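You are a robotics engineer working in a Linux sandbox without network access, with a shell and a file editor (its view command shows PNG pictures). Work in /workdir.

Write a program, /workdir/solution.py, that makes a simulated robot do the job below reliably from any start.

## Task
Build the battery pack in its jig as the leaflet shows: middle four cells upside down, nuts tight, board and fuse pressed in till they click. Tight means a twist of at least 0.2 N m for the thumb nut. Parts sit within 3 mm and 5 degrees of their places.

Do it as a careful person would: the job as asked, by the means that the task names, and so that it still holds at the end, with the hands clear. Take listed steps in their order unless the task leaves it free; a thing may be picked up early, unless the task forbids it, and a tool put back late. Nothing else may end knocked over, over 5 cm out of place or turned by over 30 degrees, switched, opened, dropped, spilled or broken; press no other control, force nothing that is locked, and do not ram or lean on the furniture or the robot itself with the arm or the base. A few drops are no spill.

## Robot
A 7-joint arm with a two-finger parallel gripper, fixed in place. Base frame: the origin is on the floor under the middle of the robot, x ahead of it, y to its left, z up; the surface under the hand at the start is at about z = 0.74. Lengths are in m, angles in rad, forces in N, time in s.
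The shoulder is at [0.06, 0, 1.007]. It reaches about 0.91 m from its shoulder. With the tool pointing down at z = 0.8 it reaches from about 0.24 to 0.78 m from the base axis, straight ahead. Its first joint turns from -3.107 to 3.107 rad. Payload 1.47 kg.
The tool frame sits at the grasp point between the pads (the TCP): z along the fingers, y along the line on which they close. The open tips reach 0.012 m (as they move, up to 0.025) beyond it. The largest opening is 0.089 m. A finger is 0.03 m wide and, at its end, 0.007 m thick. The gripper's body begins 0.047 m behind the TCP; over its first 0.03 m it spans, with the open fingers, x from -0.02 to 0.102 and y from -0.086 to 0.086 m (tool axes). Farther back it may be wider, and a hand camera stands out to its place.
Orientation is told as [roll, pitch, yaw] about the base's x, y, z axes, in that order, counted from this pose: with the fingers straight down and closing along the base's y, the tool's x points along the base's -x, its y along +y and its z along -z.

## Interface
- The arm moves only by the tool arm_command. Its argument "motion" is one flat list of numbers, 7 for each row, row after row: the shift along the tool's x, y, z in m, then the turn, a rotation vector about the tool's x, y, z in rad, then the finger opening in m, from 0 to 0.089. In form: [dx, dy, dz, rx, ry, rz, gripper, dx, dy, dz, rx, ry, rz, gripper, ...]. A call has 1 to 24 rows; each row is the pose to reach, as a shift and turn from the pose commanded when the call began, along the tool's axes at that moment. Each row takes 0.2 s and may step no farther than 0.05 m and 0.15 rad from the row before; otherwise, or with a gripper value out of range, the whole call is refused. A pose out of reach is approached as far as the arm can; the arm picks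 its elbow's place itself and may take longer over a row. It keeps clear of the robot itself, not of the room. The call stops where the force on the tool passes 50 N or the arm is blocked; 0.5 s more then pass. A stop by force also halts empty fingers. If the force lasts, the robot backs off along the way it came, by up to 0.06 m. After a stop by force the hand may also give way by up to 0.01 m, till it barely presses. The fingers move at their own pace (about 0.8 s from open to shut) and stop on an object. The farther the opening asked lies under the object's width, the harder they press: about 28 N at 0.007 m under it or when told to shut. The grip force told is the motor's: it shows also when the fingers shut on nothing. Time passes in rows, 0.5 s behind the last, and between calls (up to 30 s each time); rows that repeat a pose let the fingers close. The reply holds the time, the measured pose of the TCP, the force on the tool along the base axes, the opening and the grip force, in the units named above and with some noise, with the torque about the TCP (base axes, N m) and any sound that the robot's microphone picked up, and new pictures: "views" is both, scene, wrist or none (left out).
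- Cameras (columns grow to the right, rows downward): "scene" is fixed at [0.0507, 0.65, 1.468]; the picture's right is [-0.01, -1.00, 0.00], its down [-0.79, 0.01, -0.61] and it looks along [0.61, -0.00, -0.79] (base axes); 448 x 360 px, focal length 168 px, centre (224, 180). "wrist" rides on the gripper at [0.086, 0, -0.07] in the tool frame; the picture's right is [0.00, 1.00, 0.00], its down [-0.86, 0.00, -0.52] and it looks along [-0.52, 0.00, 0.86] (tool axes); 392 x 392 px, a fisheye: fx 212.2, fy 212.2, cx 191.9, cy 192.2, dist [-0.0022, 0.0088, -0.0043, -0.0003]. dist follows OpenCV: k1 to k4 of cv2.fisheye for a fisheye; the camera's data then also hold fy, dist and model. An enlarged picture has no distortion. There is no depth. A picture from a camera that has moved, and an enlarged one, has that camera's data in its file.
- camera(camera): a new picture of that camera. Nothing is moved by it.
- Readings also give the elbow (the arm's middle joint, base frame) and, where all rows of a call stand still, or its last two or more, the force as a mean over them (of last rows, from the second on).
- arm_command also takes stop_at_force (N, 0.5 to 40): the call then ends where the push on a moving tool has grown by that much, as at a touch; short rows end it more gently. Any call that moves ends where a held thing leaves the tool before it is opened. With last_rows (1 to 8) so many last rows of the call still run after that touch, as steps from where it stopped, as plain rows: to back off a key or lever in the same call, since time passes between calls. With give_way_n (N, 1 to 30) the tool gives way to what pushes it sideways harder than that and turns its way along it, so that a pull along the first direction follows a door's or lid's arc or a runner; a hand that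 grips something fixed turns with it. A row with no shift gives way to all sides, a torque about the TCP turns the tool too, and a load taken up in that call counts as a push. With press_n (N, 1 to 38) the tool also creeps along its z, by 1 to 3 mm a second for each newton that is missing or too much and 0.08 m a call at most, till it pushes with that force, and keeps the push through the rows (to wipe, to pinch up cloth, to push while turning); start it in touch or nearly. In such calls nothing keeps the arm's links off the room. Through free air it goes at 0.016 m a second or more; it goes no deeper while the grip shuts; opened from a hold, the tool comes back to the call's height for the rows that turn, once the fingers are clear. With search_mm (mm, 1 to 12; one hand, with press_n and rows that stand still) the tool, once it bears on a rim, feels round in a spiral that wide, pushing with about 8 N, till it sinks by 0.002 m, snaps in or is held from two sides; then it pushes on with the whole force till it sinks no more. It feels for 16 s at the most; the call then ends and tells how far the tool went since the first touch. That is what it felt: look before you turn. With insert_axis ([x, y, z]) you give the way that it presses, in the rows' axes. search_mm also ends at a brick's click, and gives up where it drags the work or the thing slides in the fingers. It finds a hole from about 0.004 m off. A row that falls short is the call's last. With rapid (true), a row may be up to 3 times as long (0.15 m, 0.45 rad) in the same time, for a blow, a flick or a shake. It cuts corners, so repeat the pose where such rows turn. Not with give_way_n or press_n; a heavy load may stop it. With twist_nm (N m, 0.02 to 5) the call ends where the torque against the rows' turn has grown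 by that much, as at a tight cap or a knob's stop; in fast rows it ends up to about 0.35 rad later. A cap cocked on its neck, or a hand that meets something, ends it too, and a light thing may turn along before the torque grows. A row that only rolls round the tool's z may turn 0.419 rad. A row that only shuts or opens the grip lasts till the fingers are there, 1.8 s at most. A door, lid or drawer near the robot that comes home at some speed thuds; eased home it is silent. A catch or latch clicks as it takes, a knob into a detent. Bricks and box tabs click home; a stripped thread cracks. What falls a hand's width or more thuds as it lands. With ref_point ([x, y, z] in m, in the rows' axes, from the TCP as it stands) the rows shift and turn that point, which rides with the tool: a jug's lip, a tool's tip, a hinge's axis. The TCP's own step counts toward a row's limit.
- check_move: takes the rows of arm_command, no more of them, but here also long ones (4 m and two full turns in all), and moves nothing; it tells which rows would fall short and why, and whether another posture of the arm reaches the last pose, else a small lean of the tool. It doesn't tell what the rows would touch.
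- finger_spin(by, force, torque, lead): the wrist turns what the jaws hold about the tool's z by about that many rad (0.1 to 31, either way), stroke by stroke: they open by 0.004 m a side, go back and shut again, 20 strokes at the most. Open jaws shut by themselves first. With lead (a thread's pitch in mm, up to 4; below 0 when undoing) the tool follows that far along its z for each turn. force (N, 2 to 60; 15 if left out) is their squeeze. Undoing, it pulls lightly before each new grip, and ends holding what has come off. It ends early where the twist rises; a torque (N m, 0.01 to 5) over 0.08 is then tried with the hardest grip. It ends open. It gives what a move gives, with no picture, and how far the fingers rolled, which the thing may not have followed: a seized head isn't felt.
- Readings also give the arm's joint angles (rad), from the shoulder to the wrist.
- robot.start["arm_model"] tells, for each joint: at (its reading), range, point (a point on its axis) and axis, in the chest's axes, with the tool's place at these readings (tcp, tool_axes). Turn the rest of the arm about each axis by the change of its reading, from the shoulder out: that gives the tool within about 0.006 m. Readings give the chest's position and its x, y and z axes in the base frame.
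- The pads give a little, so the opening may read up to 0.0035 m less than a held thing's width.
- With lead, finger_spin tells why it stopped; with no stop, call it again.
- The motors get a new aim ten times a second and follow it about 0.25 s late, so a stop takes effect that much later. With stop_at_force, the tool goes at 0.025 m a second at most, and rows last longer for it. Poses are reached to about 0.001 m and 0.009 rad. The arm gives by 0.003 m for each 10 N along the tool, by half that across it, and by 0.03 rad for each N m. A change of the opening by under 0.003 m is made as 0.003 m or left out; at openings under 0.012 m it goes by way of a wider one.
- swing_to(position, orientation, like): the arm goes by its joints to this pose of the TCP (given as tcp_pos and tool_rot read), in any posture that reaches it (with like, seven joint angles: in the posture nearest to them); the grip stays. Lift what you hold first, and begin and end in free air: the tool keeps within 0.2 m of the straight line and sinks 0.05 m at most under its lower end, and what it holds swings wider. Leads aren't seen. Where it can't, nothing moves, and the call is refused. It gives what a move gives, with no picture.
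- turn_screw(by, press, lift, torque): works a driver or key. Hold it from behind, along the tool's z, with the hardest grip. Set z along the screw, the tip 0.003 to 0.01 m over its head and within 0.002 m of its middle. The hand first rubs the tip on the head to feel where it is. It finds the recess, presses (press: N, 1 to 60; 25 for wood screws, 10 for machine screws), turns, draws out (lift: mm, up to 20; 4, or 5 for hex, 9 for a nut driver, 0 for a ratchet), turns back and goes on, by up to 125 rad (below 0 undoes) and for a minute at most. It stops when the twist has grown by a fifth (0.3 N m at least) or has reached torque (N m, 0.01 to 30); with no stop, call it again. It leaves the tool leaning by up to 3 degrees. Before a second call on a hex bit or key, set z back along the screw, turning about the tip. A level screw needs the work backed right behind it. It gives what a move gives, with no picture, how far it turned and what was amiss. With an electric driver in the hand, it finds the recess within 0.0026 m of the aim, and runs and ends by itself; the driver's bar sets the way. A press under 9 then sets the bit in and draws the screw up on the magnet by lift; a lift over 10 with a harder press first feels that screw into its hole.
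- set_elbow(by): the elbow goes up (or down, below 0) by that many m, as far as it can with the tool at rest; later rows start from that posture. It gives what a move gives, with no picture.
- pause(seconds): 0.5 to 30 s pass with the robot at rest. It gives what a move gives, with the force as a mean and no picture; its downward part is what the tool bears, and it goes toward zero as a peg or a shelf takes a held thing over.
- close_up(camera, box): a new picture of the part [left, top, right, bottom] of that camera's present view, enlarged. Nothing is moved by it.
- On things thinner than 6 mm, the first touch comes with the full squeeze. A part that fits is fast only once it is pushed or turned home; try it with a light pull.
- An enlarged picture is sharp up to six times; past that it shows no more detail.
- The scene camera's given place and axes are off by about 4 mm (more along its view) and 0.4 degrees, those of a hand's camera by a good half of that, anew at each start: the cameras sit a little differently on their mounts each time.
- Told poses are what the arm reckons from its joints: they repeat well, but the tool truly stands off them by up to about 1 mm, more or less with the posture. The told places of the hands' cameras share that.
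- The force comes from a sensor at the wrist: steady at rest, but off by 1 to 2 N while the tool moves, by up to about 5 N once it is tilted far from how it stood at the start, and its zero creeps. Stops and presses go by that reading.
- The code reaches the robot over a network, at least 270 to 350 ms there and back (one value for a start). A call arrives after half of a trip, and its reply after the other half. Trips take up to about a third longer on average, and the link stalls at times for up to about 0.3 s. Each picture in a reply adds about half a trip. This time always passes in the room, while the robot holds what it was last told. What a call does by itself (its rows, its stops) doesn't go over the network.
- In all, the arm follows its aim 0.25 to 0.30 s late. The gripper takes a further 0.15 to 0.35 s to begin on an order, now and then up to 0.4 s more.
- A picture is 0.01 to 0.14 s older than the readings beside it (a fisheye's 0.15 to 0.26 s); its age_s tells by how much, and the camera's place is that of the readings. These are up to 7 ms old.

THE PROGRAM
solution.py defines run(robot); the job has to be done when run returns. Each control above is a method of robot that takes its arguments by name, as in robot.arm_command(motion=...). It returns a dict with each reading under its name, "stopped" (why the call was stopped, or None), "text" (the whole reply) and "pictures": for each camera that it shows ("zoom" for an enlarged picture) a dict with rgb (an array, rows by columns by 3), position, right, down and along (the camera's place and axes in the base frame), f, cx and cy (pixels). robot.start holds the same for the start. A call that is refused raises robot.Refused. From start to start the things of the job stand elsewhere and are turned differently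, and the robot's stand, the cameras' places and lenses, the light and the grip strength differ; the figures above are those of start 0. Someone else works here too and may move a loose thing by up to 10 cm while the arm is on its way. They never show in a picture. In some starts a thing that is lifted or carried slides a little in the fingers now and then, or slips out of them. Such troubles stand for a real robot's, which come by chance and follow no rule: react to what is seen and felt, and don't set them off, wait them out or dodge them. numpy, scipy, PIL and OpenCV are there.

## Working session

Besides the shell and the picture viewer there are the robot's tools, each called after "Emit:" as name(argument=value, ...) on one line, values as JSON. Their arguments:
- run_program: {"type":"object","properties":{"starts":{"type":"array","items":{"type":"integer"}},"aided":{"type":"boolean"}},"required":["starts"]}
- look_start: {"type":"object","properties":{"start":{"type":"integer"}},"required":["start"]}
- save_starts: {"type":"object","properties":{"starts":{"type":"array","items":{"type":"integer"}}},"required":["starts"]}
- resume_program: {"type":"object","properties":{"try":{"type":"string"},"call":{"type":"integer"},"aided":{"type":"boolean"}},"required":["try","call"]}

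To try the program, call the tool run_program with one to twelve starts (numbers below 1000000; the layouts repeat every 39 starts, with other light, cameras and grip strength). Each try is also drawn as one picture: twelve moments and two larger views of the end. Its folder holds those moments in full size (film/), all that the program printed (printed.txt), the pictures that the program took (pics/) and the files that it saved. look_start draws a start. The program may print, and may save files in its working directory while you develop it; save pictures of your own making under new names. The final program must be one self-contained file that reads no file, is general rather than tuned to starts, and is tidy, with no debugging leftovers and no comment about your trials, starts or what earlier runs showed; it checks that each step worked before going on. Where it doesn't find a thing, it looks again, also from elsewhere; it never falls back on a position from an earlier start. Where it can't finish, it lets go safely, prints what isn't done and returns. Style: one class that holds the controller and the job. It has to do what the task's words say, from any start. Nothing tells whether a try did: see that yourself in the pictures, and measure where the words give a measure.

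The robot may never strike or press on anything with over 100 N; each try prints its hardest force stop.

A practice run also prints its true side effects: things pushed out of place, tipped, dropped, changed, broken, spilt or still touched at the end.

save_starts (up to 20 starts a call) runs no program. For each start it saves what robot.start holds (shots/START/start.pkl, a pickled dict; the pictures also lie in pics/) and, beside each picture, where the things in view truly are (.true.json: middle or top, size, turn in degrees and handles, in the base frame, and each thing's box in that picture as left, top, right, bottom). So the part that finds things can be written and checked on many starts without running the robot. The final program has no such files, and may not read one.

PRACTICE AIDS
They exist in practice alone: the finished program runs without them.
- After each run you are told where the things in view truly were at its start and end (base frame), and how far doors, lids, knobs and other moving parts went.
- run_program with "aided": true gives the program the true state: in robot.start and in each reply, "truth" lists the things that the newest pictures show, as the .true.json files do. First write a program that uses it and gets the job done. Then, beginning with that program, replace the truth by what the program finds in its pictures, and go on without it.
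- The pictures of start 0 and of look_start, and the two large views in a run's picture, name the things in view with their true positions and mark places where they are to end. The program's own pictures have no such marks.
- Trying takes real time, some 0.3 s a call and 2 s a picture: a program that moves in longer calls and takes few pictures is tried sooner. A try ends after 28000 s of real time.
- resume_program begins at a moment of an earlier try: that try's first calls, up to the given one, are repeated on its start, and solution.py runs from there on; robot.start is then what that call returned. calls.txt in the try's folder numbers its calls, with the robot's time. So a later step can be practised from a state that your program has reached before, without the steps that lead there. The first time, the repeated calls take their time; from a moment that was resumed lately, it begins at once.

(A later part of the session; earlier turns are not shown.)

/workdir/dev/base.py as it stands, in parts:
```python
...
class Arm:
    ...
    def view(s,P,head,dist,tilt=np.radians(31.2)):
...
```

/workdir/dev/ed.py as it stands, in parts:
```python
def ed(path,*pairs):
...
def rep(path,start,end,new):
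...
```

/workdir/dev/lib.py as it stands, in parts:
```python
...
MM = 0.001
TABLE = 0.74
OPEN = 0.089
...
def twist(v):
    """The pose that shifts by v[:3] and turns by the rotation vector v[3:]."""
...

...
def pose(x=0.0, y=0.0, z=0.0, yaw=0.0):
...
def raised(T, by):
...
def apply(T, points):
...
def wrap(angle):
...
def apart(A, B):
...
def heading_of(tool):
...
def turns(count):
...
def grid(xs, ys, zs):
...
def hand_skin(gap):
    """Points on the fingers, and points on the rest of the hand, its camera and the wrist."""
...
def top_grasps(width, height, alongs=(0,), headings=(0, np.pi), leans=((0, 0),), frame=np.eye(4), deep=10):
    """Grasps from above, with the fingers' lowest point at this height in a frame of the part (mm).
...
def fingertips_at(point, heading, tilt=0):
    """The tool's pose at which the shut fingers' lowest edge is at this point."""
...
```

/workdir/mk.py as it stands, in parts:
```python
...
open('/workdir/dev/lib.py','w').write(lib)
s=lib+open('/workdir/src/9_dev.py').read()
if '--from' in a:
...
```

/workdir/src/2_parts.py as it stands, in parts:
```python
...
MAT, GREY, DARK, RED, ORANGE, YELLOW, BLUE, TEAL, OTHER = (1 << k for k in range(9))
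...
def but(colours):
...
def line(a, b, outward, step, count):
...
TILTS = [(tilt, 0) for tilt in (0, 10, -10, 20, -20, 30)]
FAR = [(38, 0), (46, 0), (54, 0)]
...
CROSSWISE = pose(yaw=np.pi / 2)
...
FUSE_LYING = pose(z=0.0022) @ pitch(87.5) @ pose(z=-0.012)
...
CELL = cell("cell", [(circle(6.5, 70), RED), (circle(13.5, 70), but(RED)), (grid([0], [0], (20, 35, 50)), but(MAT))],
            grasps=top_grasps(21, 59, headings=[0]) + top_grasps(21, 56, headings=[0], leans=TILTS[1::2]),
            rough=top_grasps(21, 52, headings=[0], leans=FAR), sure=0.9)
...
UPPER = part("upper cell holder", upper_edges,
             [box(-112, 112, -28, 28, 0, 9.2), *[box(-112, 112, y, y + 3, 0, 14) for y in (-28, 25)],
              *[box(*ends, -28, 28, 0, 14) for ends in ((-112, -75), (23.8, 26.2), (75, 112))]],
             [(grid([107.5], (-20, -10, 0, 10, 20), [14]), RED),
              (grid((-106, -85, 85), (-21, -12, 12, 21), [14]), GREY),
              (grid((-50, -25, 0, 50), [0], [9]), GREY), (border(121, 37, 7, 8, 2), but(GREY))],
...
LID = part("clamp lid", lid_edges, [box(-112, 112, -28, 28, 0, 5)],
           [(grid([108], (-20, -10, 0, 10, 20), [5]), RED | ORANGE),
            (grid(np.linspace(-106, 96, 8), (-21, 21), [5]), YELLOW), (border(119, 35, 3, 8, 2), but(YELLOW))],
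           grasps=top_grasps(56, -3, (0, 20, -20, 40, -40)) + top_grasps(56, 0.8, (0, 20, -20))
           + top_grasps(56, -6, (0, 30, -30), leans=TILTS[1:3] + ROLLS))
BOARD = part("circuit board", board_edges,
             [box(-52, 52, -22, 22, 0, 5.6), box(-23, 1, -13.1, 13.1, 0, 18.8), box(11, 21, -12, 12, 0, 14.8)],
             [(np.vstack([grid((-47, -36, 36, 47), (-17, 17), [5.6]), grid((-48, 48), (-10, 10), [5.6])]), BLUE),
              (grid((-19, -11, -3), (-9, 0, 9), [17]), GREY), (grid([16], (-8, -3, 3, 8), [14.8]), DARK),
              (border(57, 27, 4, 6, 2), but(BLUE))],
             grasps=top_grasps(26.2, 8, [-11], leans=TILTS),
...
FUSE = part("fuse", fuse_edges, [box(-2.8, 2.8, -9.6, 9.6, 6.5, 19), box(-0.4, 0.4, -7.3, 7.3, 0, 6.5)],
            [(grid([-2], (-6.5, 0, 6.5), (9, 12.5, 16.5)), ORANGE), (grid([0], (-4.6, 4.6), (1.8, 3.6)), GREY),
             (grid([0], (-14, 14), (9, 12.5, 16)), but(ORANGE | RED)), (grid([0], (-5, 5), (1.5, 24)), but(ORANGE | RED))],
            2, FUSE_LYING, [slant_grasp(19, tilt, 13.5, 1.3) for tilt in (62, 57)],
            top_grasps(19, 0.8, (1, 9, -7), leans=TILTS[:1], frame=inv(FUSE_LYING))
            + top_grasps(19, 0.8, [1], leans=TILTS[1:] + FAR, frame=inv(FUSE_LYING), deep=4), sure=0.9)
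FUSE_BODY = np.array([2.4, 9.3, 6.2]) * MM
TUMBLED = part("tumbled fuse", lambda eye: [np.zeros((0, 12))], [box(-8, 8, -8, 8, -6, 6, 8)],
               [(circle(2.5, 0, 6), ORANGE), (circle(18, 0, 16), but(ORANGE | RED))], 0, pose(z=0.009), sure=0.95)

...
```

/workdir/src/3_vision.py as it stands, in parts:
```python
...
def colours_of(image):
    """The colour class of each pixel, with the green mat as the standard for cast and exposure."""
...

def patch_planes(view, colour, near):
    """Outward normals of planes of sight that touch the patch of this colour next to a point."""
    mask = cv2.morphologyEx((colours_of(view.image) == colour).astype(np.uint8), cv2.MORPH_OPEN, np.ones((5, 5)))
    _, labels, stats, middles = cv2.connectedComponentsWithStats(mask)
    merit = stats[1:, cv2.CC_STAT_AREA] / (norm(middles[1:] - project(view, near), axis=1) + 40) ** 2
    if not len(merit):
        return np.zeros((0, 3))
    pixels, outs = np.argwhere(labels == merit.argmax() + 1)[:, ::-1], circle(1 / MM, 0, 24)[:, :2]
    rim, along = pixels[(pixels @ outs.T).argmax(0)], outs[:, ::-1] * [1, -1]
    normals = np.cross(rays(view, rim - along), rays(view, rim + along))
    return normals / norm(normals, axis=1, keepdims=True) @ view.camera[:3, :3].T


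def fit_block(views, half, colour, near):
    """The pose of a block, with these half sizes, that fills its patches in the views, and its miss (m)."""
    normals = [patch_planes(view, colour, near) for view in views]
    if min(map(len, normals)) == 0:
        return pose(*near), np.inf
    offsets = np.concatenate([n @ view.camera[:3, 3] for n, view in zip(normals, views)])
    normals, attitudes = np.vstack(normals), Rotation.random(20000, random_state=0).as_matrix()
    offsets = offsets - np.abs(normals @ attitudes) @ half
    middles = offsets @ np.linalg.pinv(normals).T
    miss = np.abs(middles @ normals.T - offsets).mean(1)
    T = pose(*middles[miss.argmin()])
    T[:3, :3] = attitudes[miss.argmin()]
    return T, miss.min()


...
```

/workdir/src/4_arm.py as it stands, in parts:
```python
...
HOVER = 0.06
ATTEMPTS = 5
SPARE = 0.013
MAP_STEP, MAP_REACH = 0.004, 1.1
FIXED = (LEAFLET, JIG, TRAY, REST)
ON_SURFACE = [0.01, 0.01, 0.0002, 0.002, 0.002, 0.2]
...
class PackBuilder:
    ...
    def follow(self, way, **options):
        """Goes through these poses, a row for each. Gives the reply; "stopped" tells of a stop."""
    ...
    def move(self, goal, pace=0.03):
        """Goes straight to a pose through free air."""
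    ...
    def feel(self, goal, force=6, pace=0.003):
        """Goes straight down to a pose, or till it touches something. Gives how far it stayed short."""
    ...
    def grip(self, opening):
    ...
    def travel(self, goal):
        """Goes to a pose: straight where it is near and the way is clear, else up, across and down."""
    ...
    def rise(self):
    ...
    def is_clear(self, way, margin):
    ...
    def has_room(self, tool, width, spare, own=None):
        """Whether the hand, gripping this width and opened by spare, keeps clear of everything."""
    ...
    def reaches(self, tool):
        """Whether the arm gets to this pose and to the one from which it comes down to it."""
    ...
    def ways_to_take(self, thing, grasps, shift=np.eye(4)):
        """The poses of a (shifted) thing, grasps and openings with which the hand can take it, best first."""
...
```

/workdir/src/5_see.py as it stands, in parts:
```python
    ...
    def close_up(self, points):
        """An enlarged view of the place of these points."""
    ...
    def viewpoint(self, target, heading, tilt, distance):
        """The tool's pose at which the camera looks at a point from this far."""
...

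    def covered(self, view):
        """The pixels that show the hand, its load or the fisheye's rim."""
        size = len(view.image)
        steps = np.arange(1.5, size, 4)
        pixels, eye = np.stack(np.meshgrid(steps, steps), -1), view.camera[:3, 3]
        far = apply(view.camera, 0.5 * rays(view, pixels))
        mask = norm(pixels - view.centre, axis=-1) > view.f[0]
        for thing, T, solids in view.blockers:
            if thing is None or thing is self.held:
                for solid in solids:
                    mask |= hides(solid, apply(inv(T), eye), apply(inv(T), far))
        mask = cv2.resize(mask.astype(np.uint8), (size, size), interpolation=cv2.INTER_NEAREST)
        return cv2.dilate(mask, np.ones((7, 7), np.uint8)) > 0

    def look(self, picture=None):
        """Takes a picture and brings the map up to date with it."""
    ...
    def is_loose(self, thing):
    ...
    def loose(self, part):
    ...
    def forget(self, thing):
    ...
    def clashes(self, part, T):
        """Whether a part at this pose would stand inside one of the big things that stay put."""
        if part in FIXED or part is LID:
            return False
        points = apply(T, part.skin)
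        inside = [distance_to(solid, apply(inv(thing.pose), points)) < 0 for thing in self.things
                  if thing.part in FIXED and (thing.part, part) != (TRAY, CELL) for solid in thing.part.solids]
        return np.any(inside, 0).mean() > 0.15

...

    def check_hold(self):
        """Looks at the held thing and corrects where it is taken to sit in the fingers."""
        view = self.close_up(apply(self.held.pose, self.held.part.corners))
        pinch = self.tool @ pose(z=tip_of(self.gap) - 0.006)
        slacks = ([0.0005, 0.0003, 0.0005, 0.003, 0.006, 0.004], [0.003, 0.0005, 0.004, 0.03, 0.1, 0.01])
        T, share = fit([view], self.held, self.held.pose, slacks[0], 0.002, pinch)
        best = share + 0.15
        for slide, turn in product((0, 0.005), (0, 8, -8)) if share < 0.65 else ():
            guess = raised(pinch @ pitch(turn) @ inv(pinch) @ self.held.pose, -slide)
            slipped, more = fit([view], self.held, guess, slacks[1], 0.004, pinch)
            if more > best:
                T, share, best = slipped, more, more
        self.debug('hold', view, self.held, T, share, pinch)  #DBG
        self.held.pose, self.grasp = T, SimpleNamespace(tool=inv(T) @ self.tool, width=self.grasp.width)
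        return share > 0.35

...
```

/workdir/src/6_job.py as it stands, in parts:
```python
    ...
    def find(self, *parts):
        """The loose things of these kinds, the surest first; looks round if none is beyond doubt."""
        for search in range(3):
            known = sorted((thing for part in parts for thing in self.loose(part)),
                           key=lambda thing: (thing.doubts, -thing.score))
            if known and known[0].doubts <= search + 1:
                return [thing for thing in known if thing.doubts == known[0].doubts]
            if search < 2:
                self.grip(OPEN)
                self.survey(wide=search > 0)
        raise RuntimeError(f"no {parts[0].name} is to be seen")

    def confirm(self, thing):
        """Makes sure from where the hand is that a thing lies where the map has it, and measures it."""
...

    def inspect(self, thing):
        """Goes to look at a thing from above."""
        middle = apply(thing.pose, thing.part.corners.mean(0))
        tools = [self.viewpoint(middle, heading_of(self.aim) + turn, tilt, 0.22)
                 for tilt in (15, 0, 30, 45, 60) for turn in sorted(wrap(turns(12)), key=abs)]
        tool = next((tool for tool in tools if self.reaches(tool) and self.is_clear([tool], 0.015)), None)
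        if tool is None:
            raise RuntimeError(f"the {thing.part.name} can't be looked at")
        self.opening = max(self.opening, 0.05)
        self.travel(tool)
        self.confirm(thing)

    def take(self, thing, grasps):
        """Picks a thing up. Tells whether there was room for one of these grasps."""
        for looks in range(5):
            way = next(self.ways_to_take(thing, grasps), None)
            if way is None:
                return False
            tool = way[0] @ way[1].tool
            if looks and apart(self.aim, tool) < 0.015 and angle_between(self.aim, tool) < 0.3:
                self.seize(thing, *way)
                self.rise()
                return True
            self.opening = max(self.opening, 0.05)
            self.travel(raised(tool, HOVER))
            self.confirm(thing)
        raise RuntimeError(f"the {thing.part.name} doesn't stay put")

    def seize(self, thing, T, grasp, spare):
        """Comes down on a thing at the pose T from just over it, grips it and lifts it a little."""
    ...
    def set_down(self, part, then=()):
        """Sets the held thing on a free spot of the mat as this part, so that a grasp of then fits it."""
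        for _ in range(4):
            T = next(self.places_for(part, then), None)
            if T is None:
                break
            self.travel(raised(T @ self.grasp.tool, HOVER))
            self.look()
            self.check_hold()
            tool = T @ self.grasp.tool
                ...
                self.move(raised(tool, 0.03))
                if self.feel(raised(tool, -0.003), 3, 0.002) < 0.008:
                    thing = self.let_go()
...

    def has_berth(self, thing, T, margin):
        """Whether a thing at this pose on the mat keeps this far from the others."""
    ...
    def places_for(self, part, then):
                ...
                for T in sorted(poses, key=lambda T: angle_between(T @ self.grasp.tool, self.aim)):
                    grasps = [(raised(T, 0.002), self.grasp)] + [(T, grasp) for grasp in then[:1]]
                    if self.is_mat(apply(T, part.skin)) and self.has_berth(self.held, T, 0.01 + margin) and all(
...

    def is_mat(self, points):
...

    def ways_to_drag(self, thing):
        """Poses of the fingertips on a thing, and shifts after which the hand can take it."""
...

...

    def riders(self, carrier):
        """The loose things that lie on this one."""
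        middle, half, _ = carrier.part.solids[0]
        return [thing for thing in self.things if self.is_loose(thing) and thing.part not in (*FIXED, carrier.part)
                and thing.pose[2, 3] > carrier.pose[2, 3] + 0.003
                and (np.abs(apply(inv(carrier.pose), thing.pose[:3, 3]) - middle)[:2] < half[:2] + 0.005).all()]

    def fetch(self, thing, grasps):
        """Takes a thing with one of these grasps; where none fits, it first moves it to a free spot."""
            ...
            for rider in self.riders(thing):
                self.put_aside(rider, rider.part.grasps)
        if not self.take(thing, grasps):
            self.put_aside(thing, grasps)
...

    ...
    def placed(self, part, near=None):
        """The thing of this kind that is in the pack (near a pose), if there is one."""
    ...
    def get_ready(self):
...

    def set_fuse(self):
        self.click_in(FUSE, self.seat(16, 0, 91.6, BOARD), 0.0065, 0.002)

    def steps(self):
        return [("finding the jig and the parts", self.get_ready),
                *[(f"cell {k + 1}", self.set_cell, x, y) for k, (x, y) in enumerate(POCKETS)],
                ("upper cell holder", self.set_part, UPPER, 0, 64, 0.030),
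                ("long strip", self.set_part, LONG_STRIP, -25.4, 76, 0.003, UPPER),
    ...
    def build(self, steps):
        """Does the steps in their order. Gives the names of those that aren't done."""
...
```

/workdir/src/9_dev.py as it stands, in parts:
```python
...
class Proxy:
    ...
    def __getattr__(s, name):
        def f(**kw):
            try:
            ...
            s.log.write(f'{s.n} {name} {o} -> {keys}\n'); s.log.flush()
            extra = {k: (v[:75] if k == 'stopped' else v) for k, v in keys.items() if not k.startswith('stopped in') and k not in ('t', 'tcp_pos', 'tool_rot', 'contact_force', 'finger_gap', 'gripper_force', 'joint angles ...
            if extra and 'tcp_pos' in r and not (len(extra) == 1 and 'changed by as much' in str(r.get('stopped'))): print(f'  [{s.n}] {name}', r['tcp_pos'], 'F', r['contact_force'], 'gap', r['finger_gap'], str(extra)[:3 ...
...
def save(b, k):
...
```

View /workdir/pics/a.png

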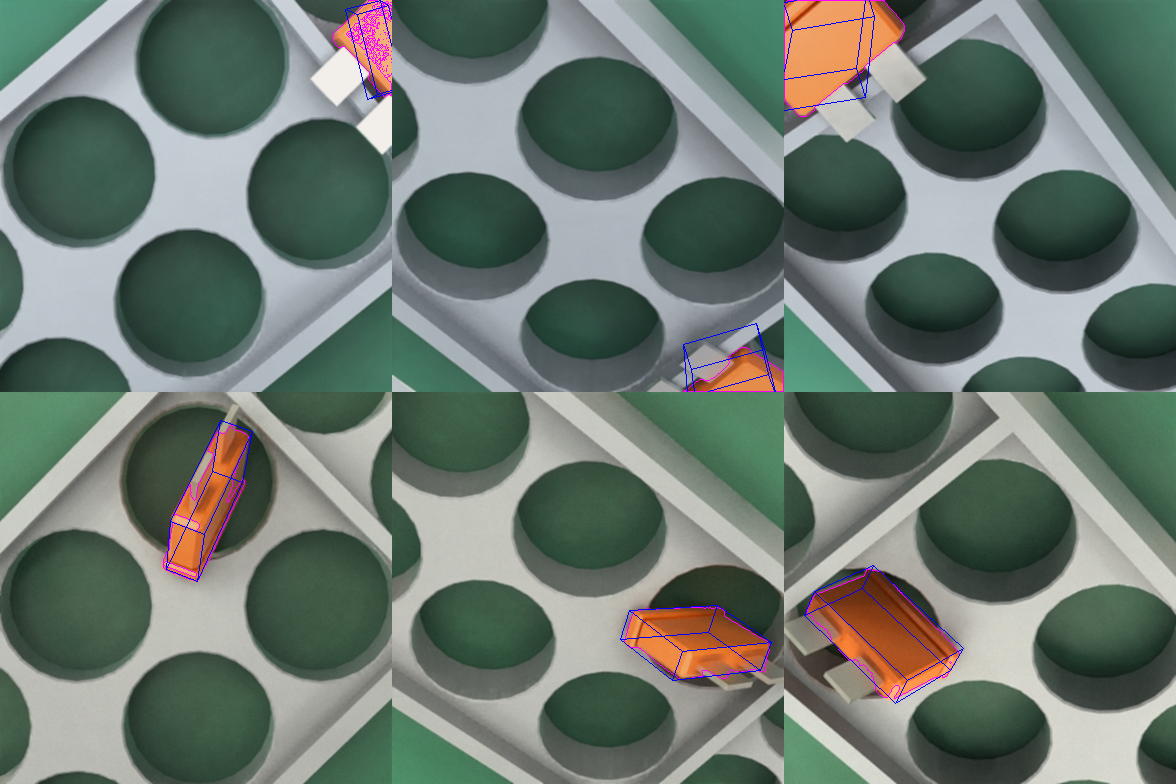

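```bash
cd /workdir; cat > dev/e.py <<'E'
from ed import *
ed('2_parts.py','''but(ORANGE | RED))], 0, pose(z=0.009), sure=0.95)''','''but(ORANGE | RED))], 1, pose(z=0.009), sure=0.95)''',
'''            + top_grasps(19, 0.8, [1], leans=TILTS[1:] + FAR, frame=inv(FUSE_LYING), deep=4), sure=0.9)''',
'''            + top_grasps(19, 0.8, [1], leans=TILTS[1:] + FAR, frame=inv(FUSE_LYING), deep=4)
            + top_grasps(19, 0.5, (0, 7, -7), leans=TILTS[:1], frame=inv(FUSE_LYING) @ pose(-0.0025) @ CROSSWISE),
            sure=0.9)''')
ed('3_vision.py','''def patch_planes(view, colour, near):
    """Outward normals of planes of sight that touch the patch of this colour next to a point."""
    mask = cv2.morphologyEx((colours_of(view.image) == colour).astype(np.uint8), cv2.MORPH_OPEN, np.ones((5, 5)))
''','''def patch_planes(view, colours, near):
    """Outward normals of planes of sight that touch the patch of these colours next to a point."""
    mask = cv2.morphologyEx((colours_of(view.image) & colours > 0).astype(np.uint8), cv2.MORPH_OPEN, np.ones((5, 5)))
''','def fit_block(views, half, colour, near)','def fit_block(views, half, colours, near)','patch_planes(view, colour, near) for','patch_planes(view, colours, near) for')
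ed('5_see.py','''        if part in FIXED or part is LID:
            return False
''','''        if part in FIXED or part is LID:
            return False
        if part is TUMBLED and any(apart(T, fuse.pose) < 0.03 for fuse in self.loose(FUSE)):
            return True
''','''        """Whether a part at this pose would stand inside one of the big things that stay put."""''',
'''        """Whether a part at this pose would stand inside a big thing that stays put, or is known better."""''',
'''    def covered(self, view):''','''    def viewpoints(self, target, distance):
        """The free poses from which the camera looks down at a point, the handiest first."""
        tools = [self.viewpoint(target, heading_of(self.aim) + turn, tilt, distance)
                 for tilt in (15, 0, 30, 45, 60) for turn in sorted(wrap(turns(12)), key=abs)]
        tools = [tool for tool in tools if self.reaches(tool) and self.is_clear([tool], 0.015)]
        if not tools:
            raise RuntimeError("a thing lies where it can't be looked at")
        return tools

    def covered(self, view):''',
'''    def check_hold(self):''','''    def measure_tumbled(self, fuse):
        """Looks at a fuse from three sides. Gives the axes of its body, and puts it on the map as tumbled."""
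        middle = apply(fuse.pose, fuse.part.corners.mean(0))
        tools, views = self.viewpoints(middle, 0.19), []
        self.opening = OPEN
        for _ in range(3):
            self.travel(max(tools, key=lambda tool: min((apart(tool @ self.mount, v.camera) for v in views), default=0)))
            views.append(self.close_up(middle + grid((-25, 25), (-25, 25), [0])))
        T, miss = min((fit_block(views, FUSE_BODY, colours, middle) for colours in (ORANGE, ORANGE | YELLOW)),
                      key=lambda result: result[1])
        print('   tumbled', self.robot.n, T[:3].round(3).tolist(), miss)  #DBG
        fuse.part, fuse.pose = TUMBLED, pose(*T[:3, 3] if apart(T, fuse.pose) < 0.04 else middle)
        if miss > MM:
            fuse.doubts += 1
            raise RuntimeError("what was taken for the fuse doesn't look like it from near by")
        return T[:3, :3].T

    def check_hold(self):''')
rep('6_job.py','''    def inspect(self, thing):''','''    def take(self''','''    def inspect(self, thing):
        """Goes to look at a thing from above."""
        self.opening = max(self.opening, 0.05)
        self.travel(self.viewpoints(apply(thing.pose, thing.part.corners.mean(0)), 0.22)[0])
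        self.confirm(thing)

''')
rep('6_job.py','''    def ways_to_drag(self''','''    def riders(self''','''    def ways_to_shove(self, thing):
        """Poses of the fingertips behind a thing, and shifts after which the hand can take it."""
        points = apply(thing.pose, thing.part.skin)
        foot = np.r_[points[:, :2].mean(0), max(points[:, 2].min(), TABLE)]
        out = foot[:2] - self.arm.points[0, :2]
        for length, turn in product((0.03, 0.07, 0.13), sorted(wrap(turns(24)), key=abs)):
            heading = np.arctan2(out[1], out[0]) + turn
            back, side = pose(yaw=heading)[:3, :2].T
            shifts = [pose(*-back * way) for way in np.linspace(0, length, 7)]
            if not (all(self.has_berth(thing, shift @ thing.pose, 0.0005) for shift in shifts[2:])
                    and self.is_mat(apply(shifts[-1], points))):
                continue
            behind = foot + back * (((points - foot) @ back).max() + 0.005)
            tools = [fingertips_at(behind + side * aside + back * 0.004 * np.tan(np.radians(tilt)), heading, tilt)
                     for tilt in (10, 30, 45, 55) for aside in (0, 0.005, -0.005)]
            tools = [tool for tool in tools if self.reaches(tool)
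                     and all(self.has_room(raised(shift @ tool, 0.002), RAKE, 0, thing) for shift in shifts)]
            if tools and any(self.ways_to_take(thing, thing.part.grasps + thing.part.rough, shifts[-1])):
                yield tools[0], shifts[-1]

    def shove(self, thing):
        """Pushes a thing over the mat with the fingertips, to where the hand can take it."""
        way = None if thing.part is CELL else next(self.ways_to_shove(thing), None)
        if way is None:
            raise RuntimeError(f"there is no room to take the {thing.part.name}")
        tool, shift = way
        self.grip(RAKE)
        self.travel(raised(tool, 0.025))
        if self.feel(raised(tool, -0.003), 3, 0.002) < 0.005:
            start = raised(self.aim, 0.002)
            self.follow([start, start])
            self.follow(self.line(start, shift @ start, 0.004), stop_at_force=8)
            thing.pose = pose(*(self.tool - start)[:2, 3] * 0.85) @ thing.pose
        else:
            self.shunned.append(tool)
        self.move(self.aim @ pose(z=-0.03), 0.01)
        self.inspect(thing)

    def lay_flat(self, fuse):
        """Takes a fuse that doesn't lie flat on the mat, and lets it tip over there."""
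        face, across, _ = axes = self.measure_tumbled(fuse)
        heights = np.arange(-4, np.abs(axes[:, 2]) @ FUSE_BODY / MM - 2)
        grasps = (grasp for height in heights for axis, width in ((face, 5), (across, 19)) if abs(axis[2]) < 0.65
                  for grasp in top_grasps(width, height, (0, 5, -5), leans=TILTS + FAR[:2], deep=4,
                                          frame=pose(yaw=np.arctan2(-axis[0], axis[1]))))
        way = next(self.ways_to_take(fuse, grasps), None)
        if way is None:
            raise RuntimeError("there is no room to take the fuse")
        self.travel(raised(way[0] @ way[1].tool, HOVER))
        self.seize(fuse, *way)
        self.rise()
        lean = np.cross(face * np.sign(face[2] + 1e-9), [0, 0, 0.6])
        tool = twist([0, 0, 0, *lean]) @ self.grasp.tool
        lowest = apply(TUMBLED.rest @ tool, hand_skin(self.grasp.width + 0.025)[0])[:, 2].min()
        self.grasp.tool = raised(tool, max(0, -lowest))
        self.forget(self.set_down(TUMBLED, FUSE.grasps))
        self.grip(0.05)
        self.move(raised(self.aim, HOVER))
        self.look()

    def put_aside(self, thing, then=()):
        """Moves a thing, with any grasp, to a free spot where a grasp of then fits it."""
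        for tries in range(4):
            if self.take(thing, thing.part.rough + thing.part.grasps):
                return self.set_down(thing.part, then)
            (self.shove if tries else self.inspect)(thing)
        raise RuntimeError(f"there is no room to take the {thing.part.name}")

''')
ed('6_job.py','''        return [thing for thing in self.things if self.is_loose(thing) and thing.part not in (*FIXED, carrier.part)
                and thing.pose[2, 3] > carrier.pose[2, 3] + 0.003
''','''        return [thing for thing in self.things if self.is_loose(thing) and thing.part not in (*FIXED, carrier.part)
                and thing.doubts < 2 and thing.pose[2, 3] > carrier.pose[2, 3] + 0.003
''','''                self.put_aside(rider, rider.part.grasps)
''','''                if rider.part in (FUSE, TUMBLED):
                    self.lay_flat(rider)
                else:
                    self.put_aside(rider, rider.part.grasps)
''',
'''key=lambda thing: (thing.doubts, -thing.score))''','''key=lambda thing: (thing.doubts, parts.index(thing.part), -thing.score))''',
'''    def set_fuse(self):
''','''    def set_fuse(self):
        for _ in range(0 if self.placed(FUSE) else 3):
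            fuse = self.find(FUSE, TUMBLED)[0]
            if fuse.part is FUSE and not fuse.doubts and fuse.pose[2, 3] < TABLE + 0.006:
                break
            self.lay_flat(fuse)
''',
'''                    grasps = [(raised(T, 0.002), self.grasp)] + [(T, grasp) for grasp in then[:1]]''',
'''                    grasps = [(raised(T, 0.002), self.grasp)] + [(T, grasp) for grasp in then[:1]]''',
'''3, 0.002) < 0.008:''','''3, 0.002) < 0.01:''',
'self.forget(self.set_down(TUMBLED, FUSE.grasps))','self.forget(self.set_down(TUMBLED))')
ed('4_arm.py','SPARE = 0.013\n','SPARE = 0.013\nRAKE = 0.012\n')
E
cd dev; python3 e.py; cd ..; cat > dev/h3.py <<'E'
def hook(b):
    b.get_ready(); save(b, 1)
    print('ready', b.robot.n, b.robot.t, [(t.part.name[:6], round(t.score, 2), t.pose[:3, 3].round(3).tolist()) for t in b.things if t.part in (FUSE, BOARD, UPPER, TUMBLED)], len(b.loose(CELL)))
    def fuse():
        for _ in range(3):
            f = b.find(FUSE, TUMBLED)[0]
            print('fuse', f.part.name, f.doubts, f.pose[:3, 3])
            if f.part is FUSE and not f.doubts and f.pose[2, 3] < TABLE + 0.006: break
            b.lay_flat(f)
        f = b.find(FUSE)[0]
        b.fetch(f, FUSE.grasps)
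        b.travel(raised(b.aim, 0.01))
        print('hold', b.check_hold(), b.robot.n)
        b.set_down(FUSE)
    def first():
        for part in (UPPER, LID):
            u = b.find(part)[0]; b.inspect(u); print('riders', [(t.part.name, t.score, t.pose[:3, 3]) for t in b.riders(u)])
    b.build([('first', first), ('fuse', fuse)])
    print('end', b.robot.n, b.robot.t, time.process_time())
E
sed -i 's/^        if not (len(extra)/XXX/' src/9_dev.py; python3 - <<'E'
p='/workdir/src/9_dev.py'; s=open(p).read()
s=s.replace("'joint angles', 'mean force')}","'joint angles', 'mean force', 'stops so far')}")
open(p,'w').write(s)
E
./mk.py --hook dev/h3.py --tries 3
```

```text
ok 1881
```

Emit:
run_program(starts=[3,5,6,7,15,19])

```text
start 3: the program ran to its end; ended at 159 s after 93 calls; force stops 0; side effects: none; picture: runs/015_start3/film.png
truly, at the start (base frame, m): round cell middle [0.16, 0.615, 0.779], turned -133.0 degrees; round cell middle [0.179, 0.577, 0.779], turned -86.0 degrees; round cell middle [0.199, 0.54, 0.779], turned -39.0 degrees; round cell middle [0.218, 0.502, 0.779], turned -132.0 degrees; round cell middle [0.198, 0.634, 0.779], turned -85.0 degrees; round cell middle [0.217, 0.596, 0.779], turned -38.0 degrees; round cell middle [0.236, 0.559, 0.779], turned -131.0 degrees; round cell middle [0.255, 0.522, 0.779], turned -84.0 degrees; round cell middle [0.235, 0.653, 0.779], turned -37.0 degrees; round cell middle [0.254, 0.616, 0.779], turned -130.0 degrees; round cell middle [0.273, 0.578, 0.779], turned -83.0 degrees; round cell middle [0.362, 0.525, 0.775], turned 51.0 degrees; upper cell holder middle [0.577, 0.045, 0.747], turned -58.0 degrees; long copper strip middle [0.317, 0.363, 0.75], turned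 -52.0 degrees; short copper strip middle [0.638, 0.287, 0.75], turned -106.0 degrees; clamp lid middle [0.618, 0.171, 0.76], turned -53.0 degrees
truly, at the end (base frame, m): round cell middle [0.16, 0.615, 0.779], turned -133.0 degrees; round cell middle [0.179, 0.577, 0.779], turned -86.0 degrees; round cell middle [0.199, 0.54, 0.779], turned -39.0 degrees; round cell middle [0.218, 0.502, 0.779], turned -132.0 degrees; round cell middle [0.198, 0.634, 0.779], turned -85.0 degrees; round cell middle [0.217, 0.596, 0.779], turned -38.0 degrees; round cell middle [0.236, 0.559, 0.779], turned -131.0 degrees; round cell middle [0.255, 0.522, 0.779], turned -84.0 degrees; round cell middle [0.235, 0.653, 0.779], turned -37.0 degrees; round cell middle [0.254, 0.616, 0.779], turned -130.0 degrees; round cell middle [0.273, 0.578, 0.779], turned -83.0 degrees; round cell middle [0.362, 0.525, 0.775], turned 51.0 degrees; upper cell holder middle [0.577, 0.045, 0.747], turned -58.0 degrees; long copper strip middle [0.317, 0.363, 0.75], turned -52.0 degrees; short copper strip middle [0.638, 0.287, 0.75], turned -106.0 degrees; clamp lid middle [0.618, 0.171, 0.76], turned -53.0 degrees
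mount [ 1.02  0.4   1.83  1.08 -1.96  1.6 ] own [0.24 0.23 0.13 0.13 0.14 0.08]
  [16] jig jig share 0.87 change [-0.6 -1.4  0.7] [-0.  0.  0.] at [0.4666 0.3817 0.7912]
ready 26 48.0 [('upper ', np.float64(1.0), [0.578, 0.045, 0.74]), ('circui', np.float64(1.0), [0.74, 0.213, 0.74]), ('fuse', np.float64(1.0), [0.866, 0.136, 0.742])] 12
riders []
riders []
fuse fuse 0 [0.8664 0.1357 0.7417]
hold True 86
end 93 158.8 14.606040309

start 5: the program ran to its end; ended at 143 s after 84 calls; force stops 0; side effects: none; picture: runs/015_start5/film.png
truly, at the start (base frame, m): round cell middle [0.078, 0.565, 0.779], turned -94.0 degrees; round cell middle [0.116, 0.548, 0.779], turned -47.0 degrees; round cell middle [0.154, 0.531, 0.779], turned 0.0 degrees; round cell middle [0.193, 0.513, 0.779], turned -93.0 degrees; round cell middle [0.095, 0.604, 0.779], turned -46.0 degrees; round cell middle [0.133, 0.586, 0.779], turned 1.0 degrees; round cell middle [0.171, 0.569, 0.779], turned -92.0 degrees; round cell middle [0.21, 0.552, 0.779], turned -45.0 degrees; round cell middle [0.112, 0.642, 0.779], turned 2.0 degrees; round cell middle [0.15, 0.625, 0.779], turned -91.0 degrees; round cell middle [0.189, 0.607, 0.779], turned -44.0 degrees; round cell middle [0.227, 0.59, 0.779], turned 3.0 degrees; upper cell holder middle [0.481, 0.03, 0.747], turned -46.0 degrees; long copper strip middle [0.255, 0.303, 0.75], turned 75.0 degrees; short copper strip middle [0.362, 0.267, 0.75], turned 152.0 degrees; clamp lid middle [0.586, 0.104, 0.76], turned -41.0 degrees
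truly, at the end (base frame, m): round cell middle [0.078, 0.565, 0.779], turned -94.0 degrees; round cell middle [0.116, 0.548, 0.779], turned -47.0 degrees; round cell middle [0.154, 0.531, 0.779], turned 0.0 degrees; round cell middle [0.193, 0.513, 0.779], turned -93.0 degrees; round cell middle [0.095, 0.604, 0.779], turned -46.0 degrees; round cell middle [0.133, 0.586, 0.779], turned 1.0 degrees; round cell middle [0.171, 0.569, 0.779], turned -92.0 degrees; round cell middle [0.21, 0.552, 0.779], turned -45.0 degrees; round cell middle [0.112, 0.642, 0.779], turned 2.0 degrees; round cell middle [0.15, 0.625, 0.779], turned -91.0 degrees; round cell middle [0.189, 0.607, 0.779], turned -44.0 degrees; round cell middle [0.227, 0.59, 0.779], turned 3.0 degrees; upper cell holder middle [0.48, 0.029, 0.747], turned -47.0 degrees; long copper strip middle [0.255, 0.303, 0.75], turned 75.0 degrees; short copper strip middle [0.362, 0.267, 0.75], turned 152.0 degrees; clamp lid middle [0.586, 0.104, 0.76], turned -41.0 degrees
mount [ 1.95  1.85  1.33 -0.77  1.85 -0.14] own [0.06 0.1  0.15 0.07 0.06 0.09]
  [14] jig jig share 0.83 change [ 1.3 -4.   0.6] [0. 0. 0.] at [0.3953 0.3816 0.7911]
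ready 24 44.4 [('upper ', np.float64(1.0), [0.48, 0.029, 0.74]), ('circui', np.float64(1.0), [0.585, 0.284, 0.74]), ('tumble', np.float64(1.0), [0.502, 0.003, 0.758]), ('tumble', np.float64(1.0), [0.507, 0.001, 0.758]), ('tumble', np.float64(1.0), [0.673, 0.056, 0.772])] 12
riders [('fuse', np.float64(1.0), array([ 0.5119, -0.0105,  0.7509]))]
riders [('tumbled fuse', np.float64(1.0), array([0.6728, 0.0555, 0.772 ])), ('tumbled fuse', np.float64(1.0), array([0.6515, 0.0241, 0.772 ]))]
fuse fuse 0 [ 0.5119 -0.0105  0.7509]
   tumbled 45 [[0.077, -0.671, 0.738, 0.501], [-0.053, -0.741, -0.669, 0.002], [0.996, 0.012, -0.093, 0.754]] 0.00016957954239229614
fuse: the fingers didn't close on the tumbled fuse
fuse tumbled fuse 0 [0.6728 0.0555 0.772 ]
   tumbled 67 [[0.028, -0.796, -0.605, 0.65], [-0.208, 0.587, -0.782, 0.044], [0.978, 0.148, -0.149, 0.806]] 0.018440799138345454
fuse: what was taken for the fuse doesn't look like it from near by
fuse tumbled fuse 0 [0.3757 0.2367 0.749 ]
   tumbled 81 [[-0.249, 0.405, -0.88, 0.369], [0.082, -0.896, -0.436, 0.261], [-0.965, -0.18, 0.19, 0.761]] 0.012232294675228477
fuse: what was taken for the fuse doesn't look like it from near by
end 84 142.2 12.1951516

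start 6: the program ran to its end; ended at 319 s after 181 calls; force stops 0; side effects: none; picture: runs/015_start6/film.png
truly, at the start (base frame, m): round cell middle [0.119, 0.524, 0.779], turned -106.0 degrees; round cell middle [0.153, 0.499, 0.779], turned -59.0 degrees; round cell middle [0.187, 0.475, 0.779], turned -12.0 degrees; round cell middle [0.299, 0.297, 0.775], turned -50.0 degrees; round cell middle [0.144, 0.558, 0.779], turned -58.0 degrees; round cell middle [0.178, 0.533, 0.779], turned -11.0 degrees; round cell middle [0.212, 0.509, 0.779], turned -104.0 degrees; round cell middle [0.246, 0.484, 0.779], turned -57.0 degrees; round cell middle [0.169, 0.592, 0.779], turned -10.0 degrees; round cell middle [0.203, 0.567, 0.779], turned -103.0 degrees; round cell middle [0.237, 0.543, 0.779], turned -56.0 degrees; round cell middle [0.336, 0.476, 0.775], turned -104.0 degrees; upper cell holder middle [0.602, -0.046, 0.747], turned -49.0 degrees; long copper strip middle [0.507, 0.379, 0.75], turned 130.0 degrees; short copper strip middle [0.381, 0.169, 0.75], turned -12.0 degrees; clamp lid middle [0.588, 0.116, 0.76], turned -57.0 degrees
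truly, at the end (base frame, m): round cell middle [0.119, 0.524, 0.779], turned -106.0 degrees; round cell middle [0.153, 0.499, 0.779], turned -59.0 degrees; round cell middle [0.187, 0.475, 0.779], turned -12.0 degrees; round cell middle [0.299, 0.297, 0.775], turned -50.0 degrees; round cell middle [0.144, 0.558, 0.779], turned -58.0 degrees; round cell middle [0.178, 0.533, 0.779], turned -11.0 degrees; round cell middle [0.212, 0.509, 0.779], turned -104.0 degrees; round cell middle [0.246, 0.484, 0.779], turned -57.0 degrees; round cell middle [0.169, 0.592, 0.779], turned -10.0 degrees; round cell middle [0.203, 0.567, 0.779], turned -103.0 degrees; round cell middle [0.237, 0.543, 0.779], turned -56.0 degrees; round cell middle [0.336, 0.476, 0.775], turned -104.0 degrees; upper cell holder middle [0.602, -0.046, 0.747], turned -49.0 degrees; long copper strip middle [0.507, 0.379, 0.75], turned 130.0 degrees; clamp lid middle [0.588, 0.116, 0.76], turned -57.0 degrees; thumb nut middle [0.157, 0.361, 0.747], turned -46.0 degrees
mount [ 0.78 -0.15  1.45 -1.67 -0.64 -1.1 ] own [0.18 0.04 0.18 0.02 0.11 0.1 ]
  [16] jig jig share 0.82 change [-0.9 -0.6  1.2] [0.  0.  0.1] at [0.431  0.3464 0.7917]
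ready 26 46.5 [('upper ', np.float64(1.0), [0.603, -0.047, 0.74]), ('circui', np.float64(1.0), [0.719, 0.322, 0.74]), ('fuse', np.float64(1.0), [0.607, -0.055, 0.751])] 12
riders [('fuse', np.float64(1.0), array([ 0.6067, -0.0553,  0.7509]))]
riders []
fuse fuse 0 [ 0.6067 -0.0553  0.7509]
   tumbled 47 [[0.403, -0.712, 0.575, 0.617], [0.903, 0.41, -0.125, -0.048], [-0.147, 0.57, 0.808, 0.752]] 0.0003028373315461467
  [60] hold tumbled fuse share 0.00 change [-0.  0. -0.] [-0.  0.  0.] at [0.4599 0.0996 0.8095]
fuse tumbled fuse 0 [0.4536 0.1017 0.749 ]
   tumbled 79 [[-0.803, -0.596, -0.006, 0.455], [-0.596, 0.802, 0.049, 0.099], [-0.025, 0.042, -0.999, 0.746]] 0.00031736075552249703
fuse: there is no room to take the fuse
fuse tumbled fuse 0 [0.4549 0.0992 0.7461]
   tumbled 92 [[-0.803, -0.596, -0.006, 0.455], [-0.596, 0.802, 0.049, 0.099], [-0.025, 0.042, -0.999, 0.747]] 0.00025947237982410133
  [105] hold tumbled fuse share 0.00 change [-0.  0.  0.] [-0.  0. -0.] at [0.4608 0.0994 0.8097]
fuse tumbled fuse 0 [0.4627 0.1043 0.749 ]
   tumbled 124 [[-0.803, -0.596, -0.006, 0.465], [-0.596, 0.802, 0.049, 0.103], [-0.025, 0.042, -0.999, 0.747]] 0.0002739004727882995
  [137] hold tumbled fuse share 0.00 change [-0.  0.  0.] [ 0. -0. -0.] at [0.4603 0.0998 0.8091]
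fuse fuse 0 [0.4468 0.0895 0.7417]
hold True 174
end 181 319.1 25.01833593

start 7: the program ran to its end; ended at 126 s after 76 calls; force stops 0; side effects: none; picture: runs/015_start7/film.png
truly, at the start (base frame, m): round cell middle [0.061, 0.583, 0.779], turned -121.0 degrees; round cell middle [0.087, 0.551, 0.779], turned -74.0 degrees; round cell middle [0.114, 0.518, 0.779], turned -27.0 degrees; round cell middle [0.141, 0.486, 0.779], turned -120.0 degrees; round cell middle [0.093, 0.61, 0.779], turned -73.0 degrees; round cell middle [0.12, 0.577, 0.779], turned -26.0 degrees; round cell middle [0.146, 0.545, 0.779], turned -119.0 degrees; round cell middle [0.173, 0.513, 0.779], turned -72.0 degrees; round cell middle [0.263, 0.645, 0.775], turned 132.0 degrees; round cell middle [0.288, 0.582, 0.775], turned 99.0 degrees; round cell middle [0.179, 0.572, 0.779], turned -71.0 degrees; round cell middle [0.205, 0.539, 0.779], turned -24.0 degrees; upper cell holder middle [0.561, -0.024, 0.747], turned -55.0 degrees; long copper strip middle [0.264, 0.358, 0.75], turned -94.0 degrees; short copper strip middle [0.416, 0.468, 0.75], turned 135.0 degrees; clamp lid middle [0.519, 0.209, 0.76], turned -40.0 degrees
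truly, at the end (base frame, m): round cell middle [0.061, 0.583, 0.779], turned -121.0 degrees; round cell middle [0.087, 0.551, 0.779], turned -74.0 degrees; round cell middle [0.114, 0.518, 0.779], turned -27.0 degrees; round cell middle [0.141, 0.486, 0.779], turned -120.0 degrees; round cell middle [0.093, 0.61, 0.779], turned -73.0 degrees; round cell middle [0.12, 0.577, 0.779], turned -26.0 degrees; round cell middle [0.146, 0.545, 0.779], turned -119.0 degrees; round cell middle [0.173, 0.513, 0.779], turned -72.0 degrees; round cell middle [0.263, 0.645, 0.775], turned 132.0 degrees; round cell middle [0.288, 0.582, 0.775], turned 99.0 degrees; round cell middle [0.179, 0.572, 0.779], turned -71.0 degrees; round cell middle [0.205, 0.539, 0.779], turned -24.0 degrees; upper cell holder middle [0.561, -0.024, 0.747], turned -55.0 degrees; long copper strip middle [0.264, 0.358, 0.75], turned -94.0 degrees; short copper strip middle [0.416, 0.468, 0.75], turned 135.0 degrees; clamp lid middle [0.519, 0.209, 0.76], turned -40.0 degrees
mount [ 2.14 -0.47 -4.04  2.6  -2.61  1.02] own [0.04 0.2  0.21 0.13 0.02 0.05]
  [14] jig jig share 0.87 change [1.7 0.7 0.5] [-0.  -0.  -0.1] at [0.3609 0.4171 0.791 ]
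ready 24 44.7 [('upper ', np.float64(1.0), [0.561, -0.027, 0.74]), ('circui', np.float64(1.0), [0.759, 0.264, 0.74]), ('fuse', np.float64(1.0), [0.613, 0.081, 0.742])] 12
riders []
riders []
fuse fuse 0 [0.6129 0.0807 0.7417]
fuse: the fingers didn't close on the fuse
fuse fuse 0 [0.6104 0.0816 0.7417]
fuse: the fingers didn't close on the fuse
fuse fuse 0 [0.6141 0.0811 0.7417]
fuse: the fingers didn't close on the fuse
end 76 125.6 14.175510257

start 15: the program ran to its end; ended at 113 s after 66 calls; force stops 0; side effects: none; picture: runs/015_start15/film.png
truly, at the start (base frame, m): round cell middle [0.182, 0.551, 0.779], turned -49.0 degrees; round cell middle [0.255, 0.321, 0.775], turned -80.0 degrees; round cell middle [0.234, 0.523, 0.779], turned -94.0 degrees; round cell middle [0.317, 0.702, 0.775], turned 113.0 degrees; round cell middle [0.262, 0.575, 0.779], turned -93.0 degrees; round cell middle [0.327, 0.49, 0.775], turned -56.0 degrees; upper cell holder middle [0.588, 0.045, 0.747], turned -54.0 degrees; long copper strip middle [0.38, 0.3, 0.75], turned 166.0 degrees; short copper strip middle [0.529, 0.223, 0.75], turned -132.0 degrees; clamp lid middle [0.665, 0.103, 0.76], turned -44.0 degrees; thumb nut middle [0.174, 0.44, 0.747], turned -58.0 degrees; thumb nut middle [0.282, 0.375, 0.747], turned -63.0 degrees; fused circuit board middle [0.737, 0.132, 0.749], turned -45.0 degrees; flat fuse middle [0.637, 0.238, 0.742], turned 30.0 degrees; lower cell holder middle [0.467, 0.382, 0.794], turned -45.0 degrees; lid rest middle [0.686, 0.082, 0.749], turned -44.0 degrees
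truly, at the end (base frame, m): round cell middle [0.182, 0.551, 0.779], turned -49.0 degrees; round cell middle [0.255, 0.321, 0.775], turned -80.0 degrees; upper cell holder middle [0.588, 0.045, 0.747], turned -54.0 degrees; short copper strip middle [0.529, 0.223, 0.75], turned -132.0 degrees; clamp lid middle [0.665, 0.103, 0.76], turned -44.0 degrees; fused circuit board middle [0.737, 0.132, 0.749], turned -45.0 degrees; flat fuse middle [0.443, 0.178, 0.742], turned -31.0 degrees; lower cell holder middle [0.467, 0.382, 0.794], turned -45.0 degrees; lid rest middle [0.686, 0.082, 0.749], turned -44.0 degrees; leaflet middle [0.625, 0.572, 0.873], turned -59.0 degrees
mount [ 1.71 -0.67 -2.22  2.21 -1.68 -1.96] own [0.37 0.17 0.13 0.14 0.21 0.07]
  [12] jig jig share 0.89 change [ 1.4  0.8 -1. ] [0. 0. 0.] at [0.4664 0.3824 0.7895]
ready 22 40.5 [('upper ', np.float64(1.0), [0.589, 0.046, 0.74]), ('circui', np.float64(1.0), [0.738, 0.132, 0.74]), ('fuse', np.float64(1.0), [0.647, 0.24, 0.742])] 12
riders []
riders []
fuse fuse 0 [0.6472 0.2404 0.7417]
hold True 59
end 66 112.7 10.832062388

start 19: the program ran to its end; ended at 116 s after 67 calls; force stops 0; side effects: none; picture: runs/015_start19/film.png
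truly, at the start (base frame, m): round cell middle [0.592, 0.309, 0.779], turned -168.0 degrees; round cell middle [0.586, 0.267, 0.779], turned -121.0 degrees; round cell middle [0.58, 0.225, 0.779], turned -74.0 degrees; round cell middle [0.574, 0.184, 0.779], turned -167.0 degrees; round cell middle [0.634, 0.303, 0.779], turned -120.0 degrees; round cell middle [0.628, 0.261, 0.779], turned -73.0 degrees; round cell middle [0.622, 0.219, 0.779], turned -166.0 degrees; round cell middle [0.616, 0.178, 0.779], turned -119.0 degrees; round cell middle [0.835, 0.239, 0.775], turned 161.0 degrees; round cell middle [0.669, 0.255, 0.779], turned -165.0 degrees; round cell middle [0.663, 0.213, 0.779], turned -118.0 degrees; round cell middle [0.657, 0.172, 0.779], turned -71.0 degrees; upper cell holder middle [0.494, -0.454, 0.747], turned 86.0 degrees; long copper strip middle [0.735, 0.065, 0.75], turned 103.0 degrees; short copper strip middle [0.532, -0.134, 0.75], turned 130.0 degrees; clamp lid middle [0.6, -0.35, 0.76], turned -90.0 degrees
truly, at the end (base frame, m): round cell middle [0.835, 0.239, 0.775], turned 161.0 degrees; round cell middle [0.657, 0.172, 0.779], turned -71.0 degrees; upper cell holder middle [0.494, -0.454, 0.747], turned 86.0 degrees; long copper strip middle [0.735, 0.065, 0.75], turned 103.0 degrees; short copper strip middle [0.532, -0.134, 0.75], turned 130.0 degrees; clamp lid middle [0.6, -0.35, 0.76], turned -90.0 degrees; fused circuit board middle [0.789, -0.35, 0.749], turned 125.0 degrees; flat fuse middle [0.52, -0.022, 0.742], turned -90.0 degrees; lower cell holder middle [0.65, -0.06, 0.794], turned -90.0 degrees; twelve-well cell stand middle [0.625, 0.24, 0.751], turned -98.0 degrees; leaflet middle [0.898, -0.06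, 0.873], turned -90.0 degrees; lid rest middle [0.6, -0.38, 0.749], turned -90.0 degrees
mount [ 0.11  1.76 -4.01  4.89 -3.76 -1.53] own [0.2  0.13 0.13 0.07 0.14 0.07]
  [12] jig jig share 0.89 change [1.7 0.2 0.2] [-0.   0.  -0.4] at [ 0.6502 -0.06    0.7907]
ready 22 40.5 [('circui', np.float64(1.0), [0.791, -0.35, 0.74]), ('fuse', np.float64(1.0), [0.676, -0.355, 0.742]), ('upper ', np.float64(1.0), [0.495, -0.455, 0.74])] 12
riders []
riders []
fuse fuse 0 [ 0.6759 -0.3547  0.7417]
hold True 60
end 67 116.3 10.737239636
```

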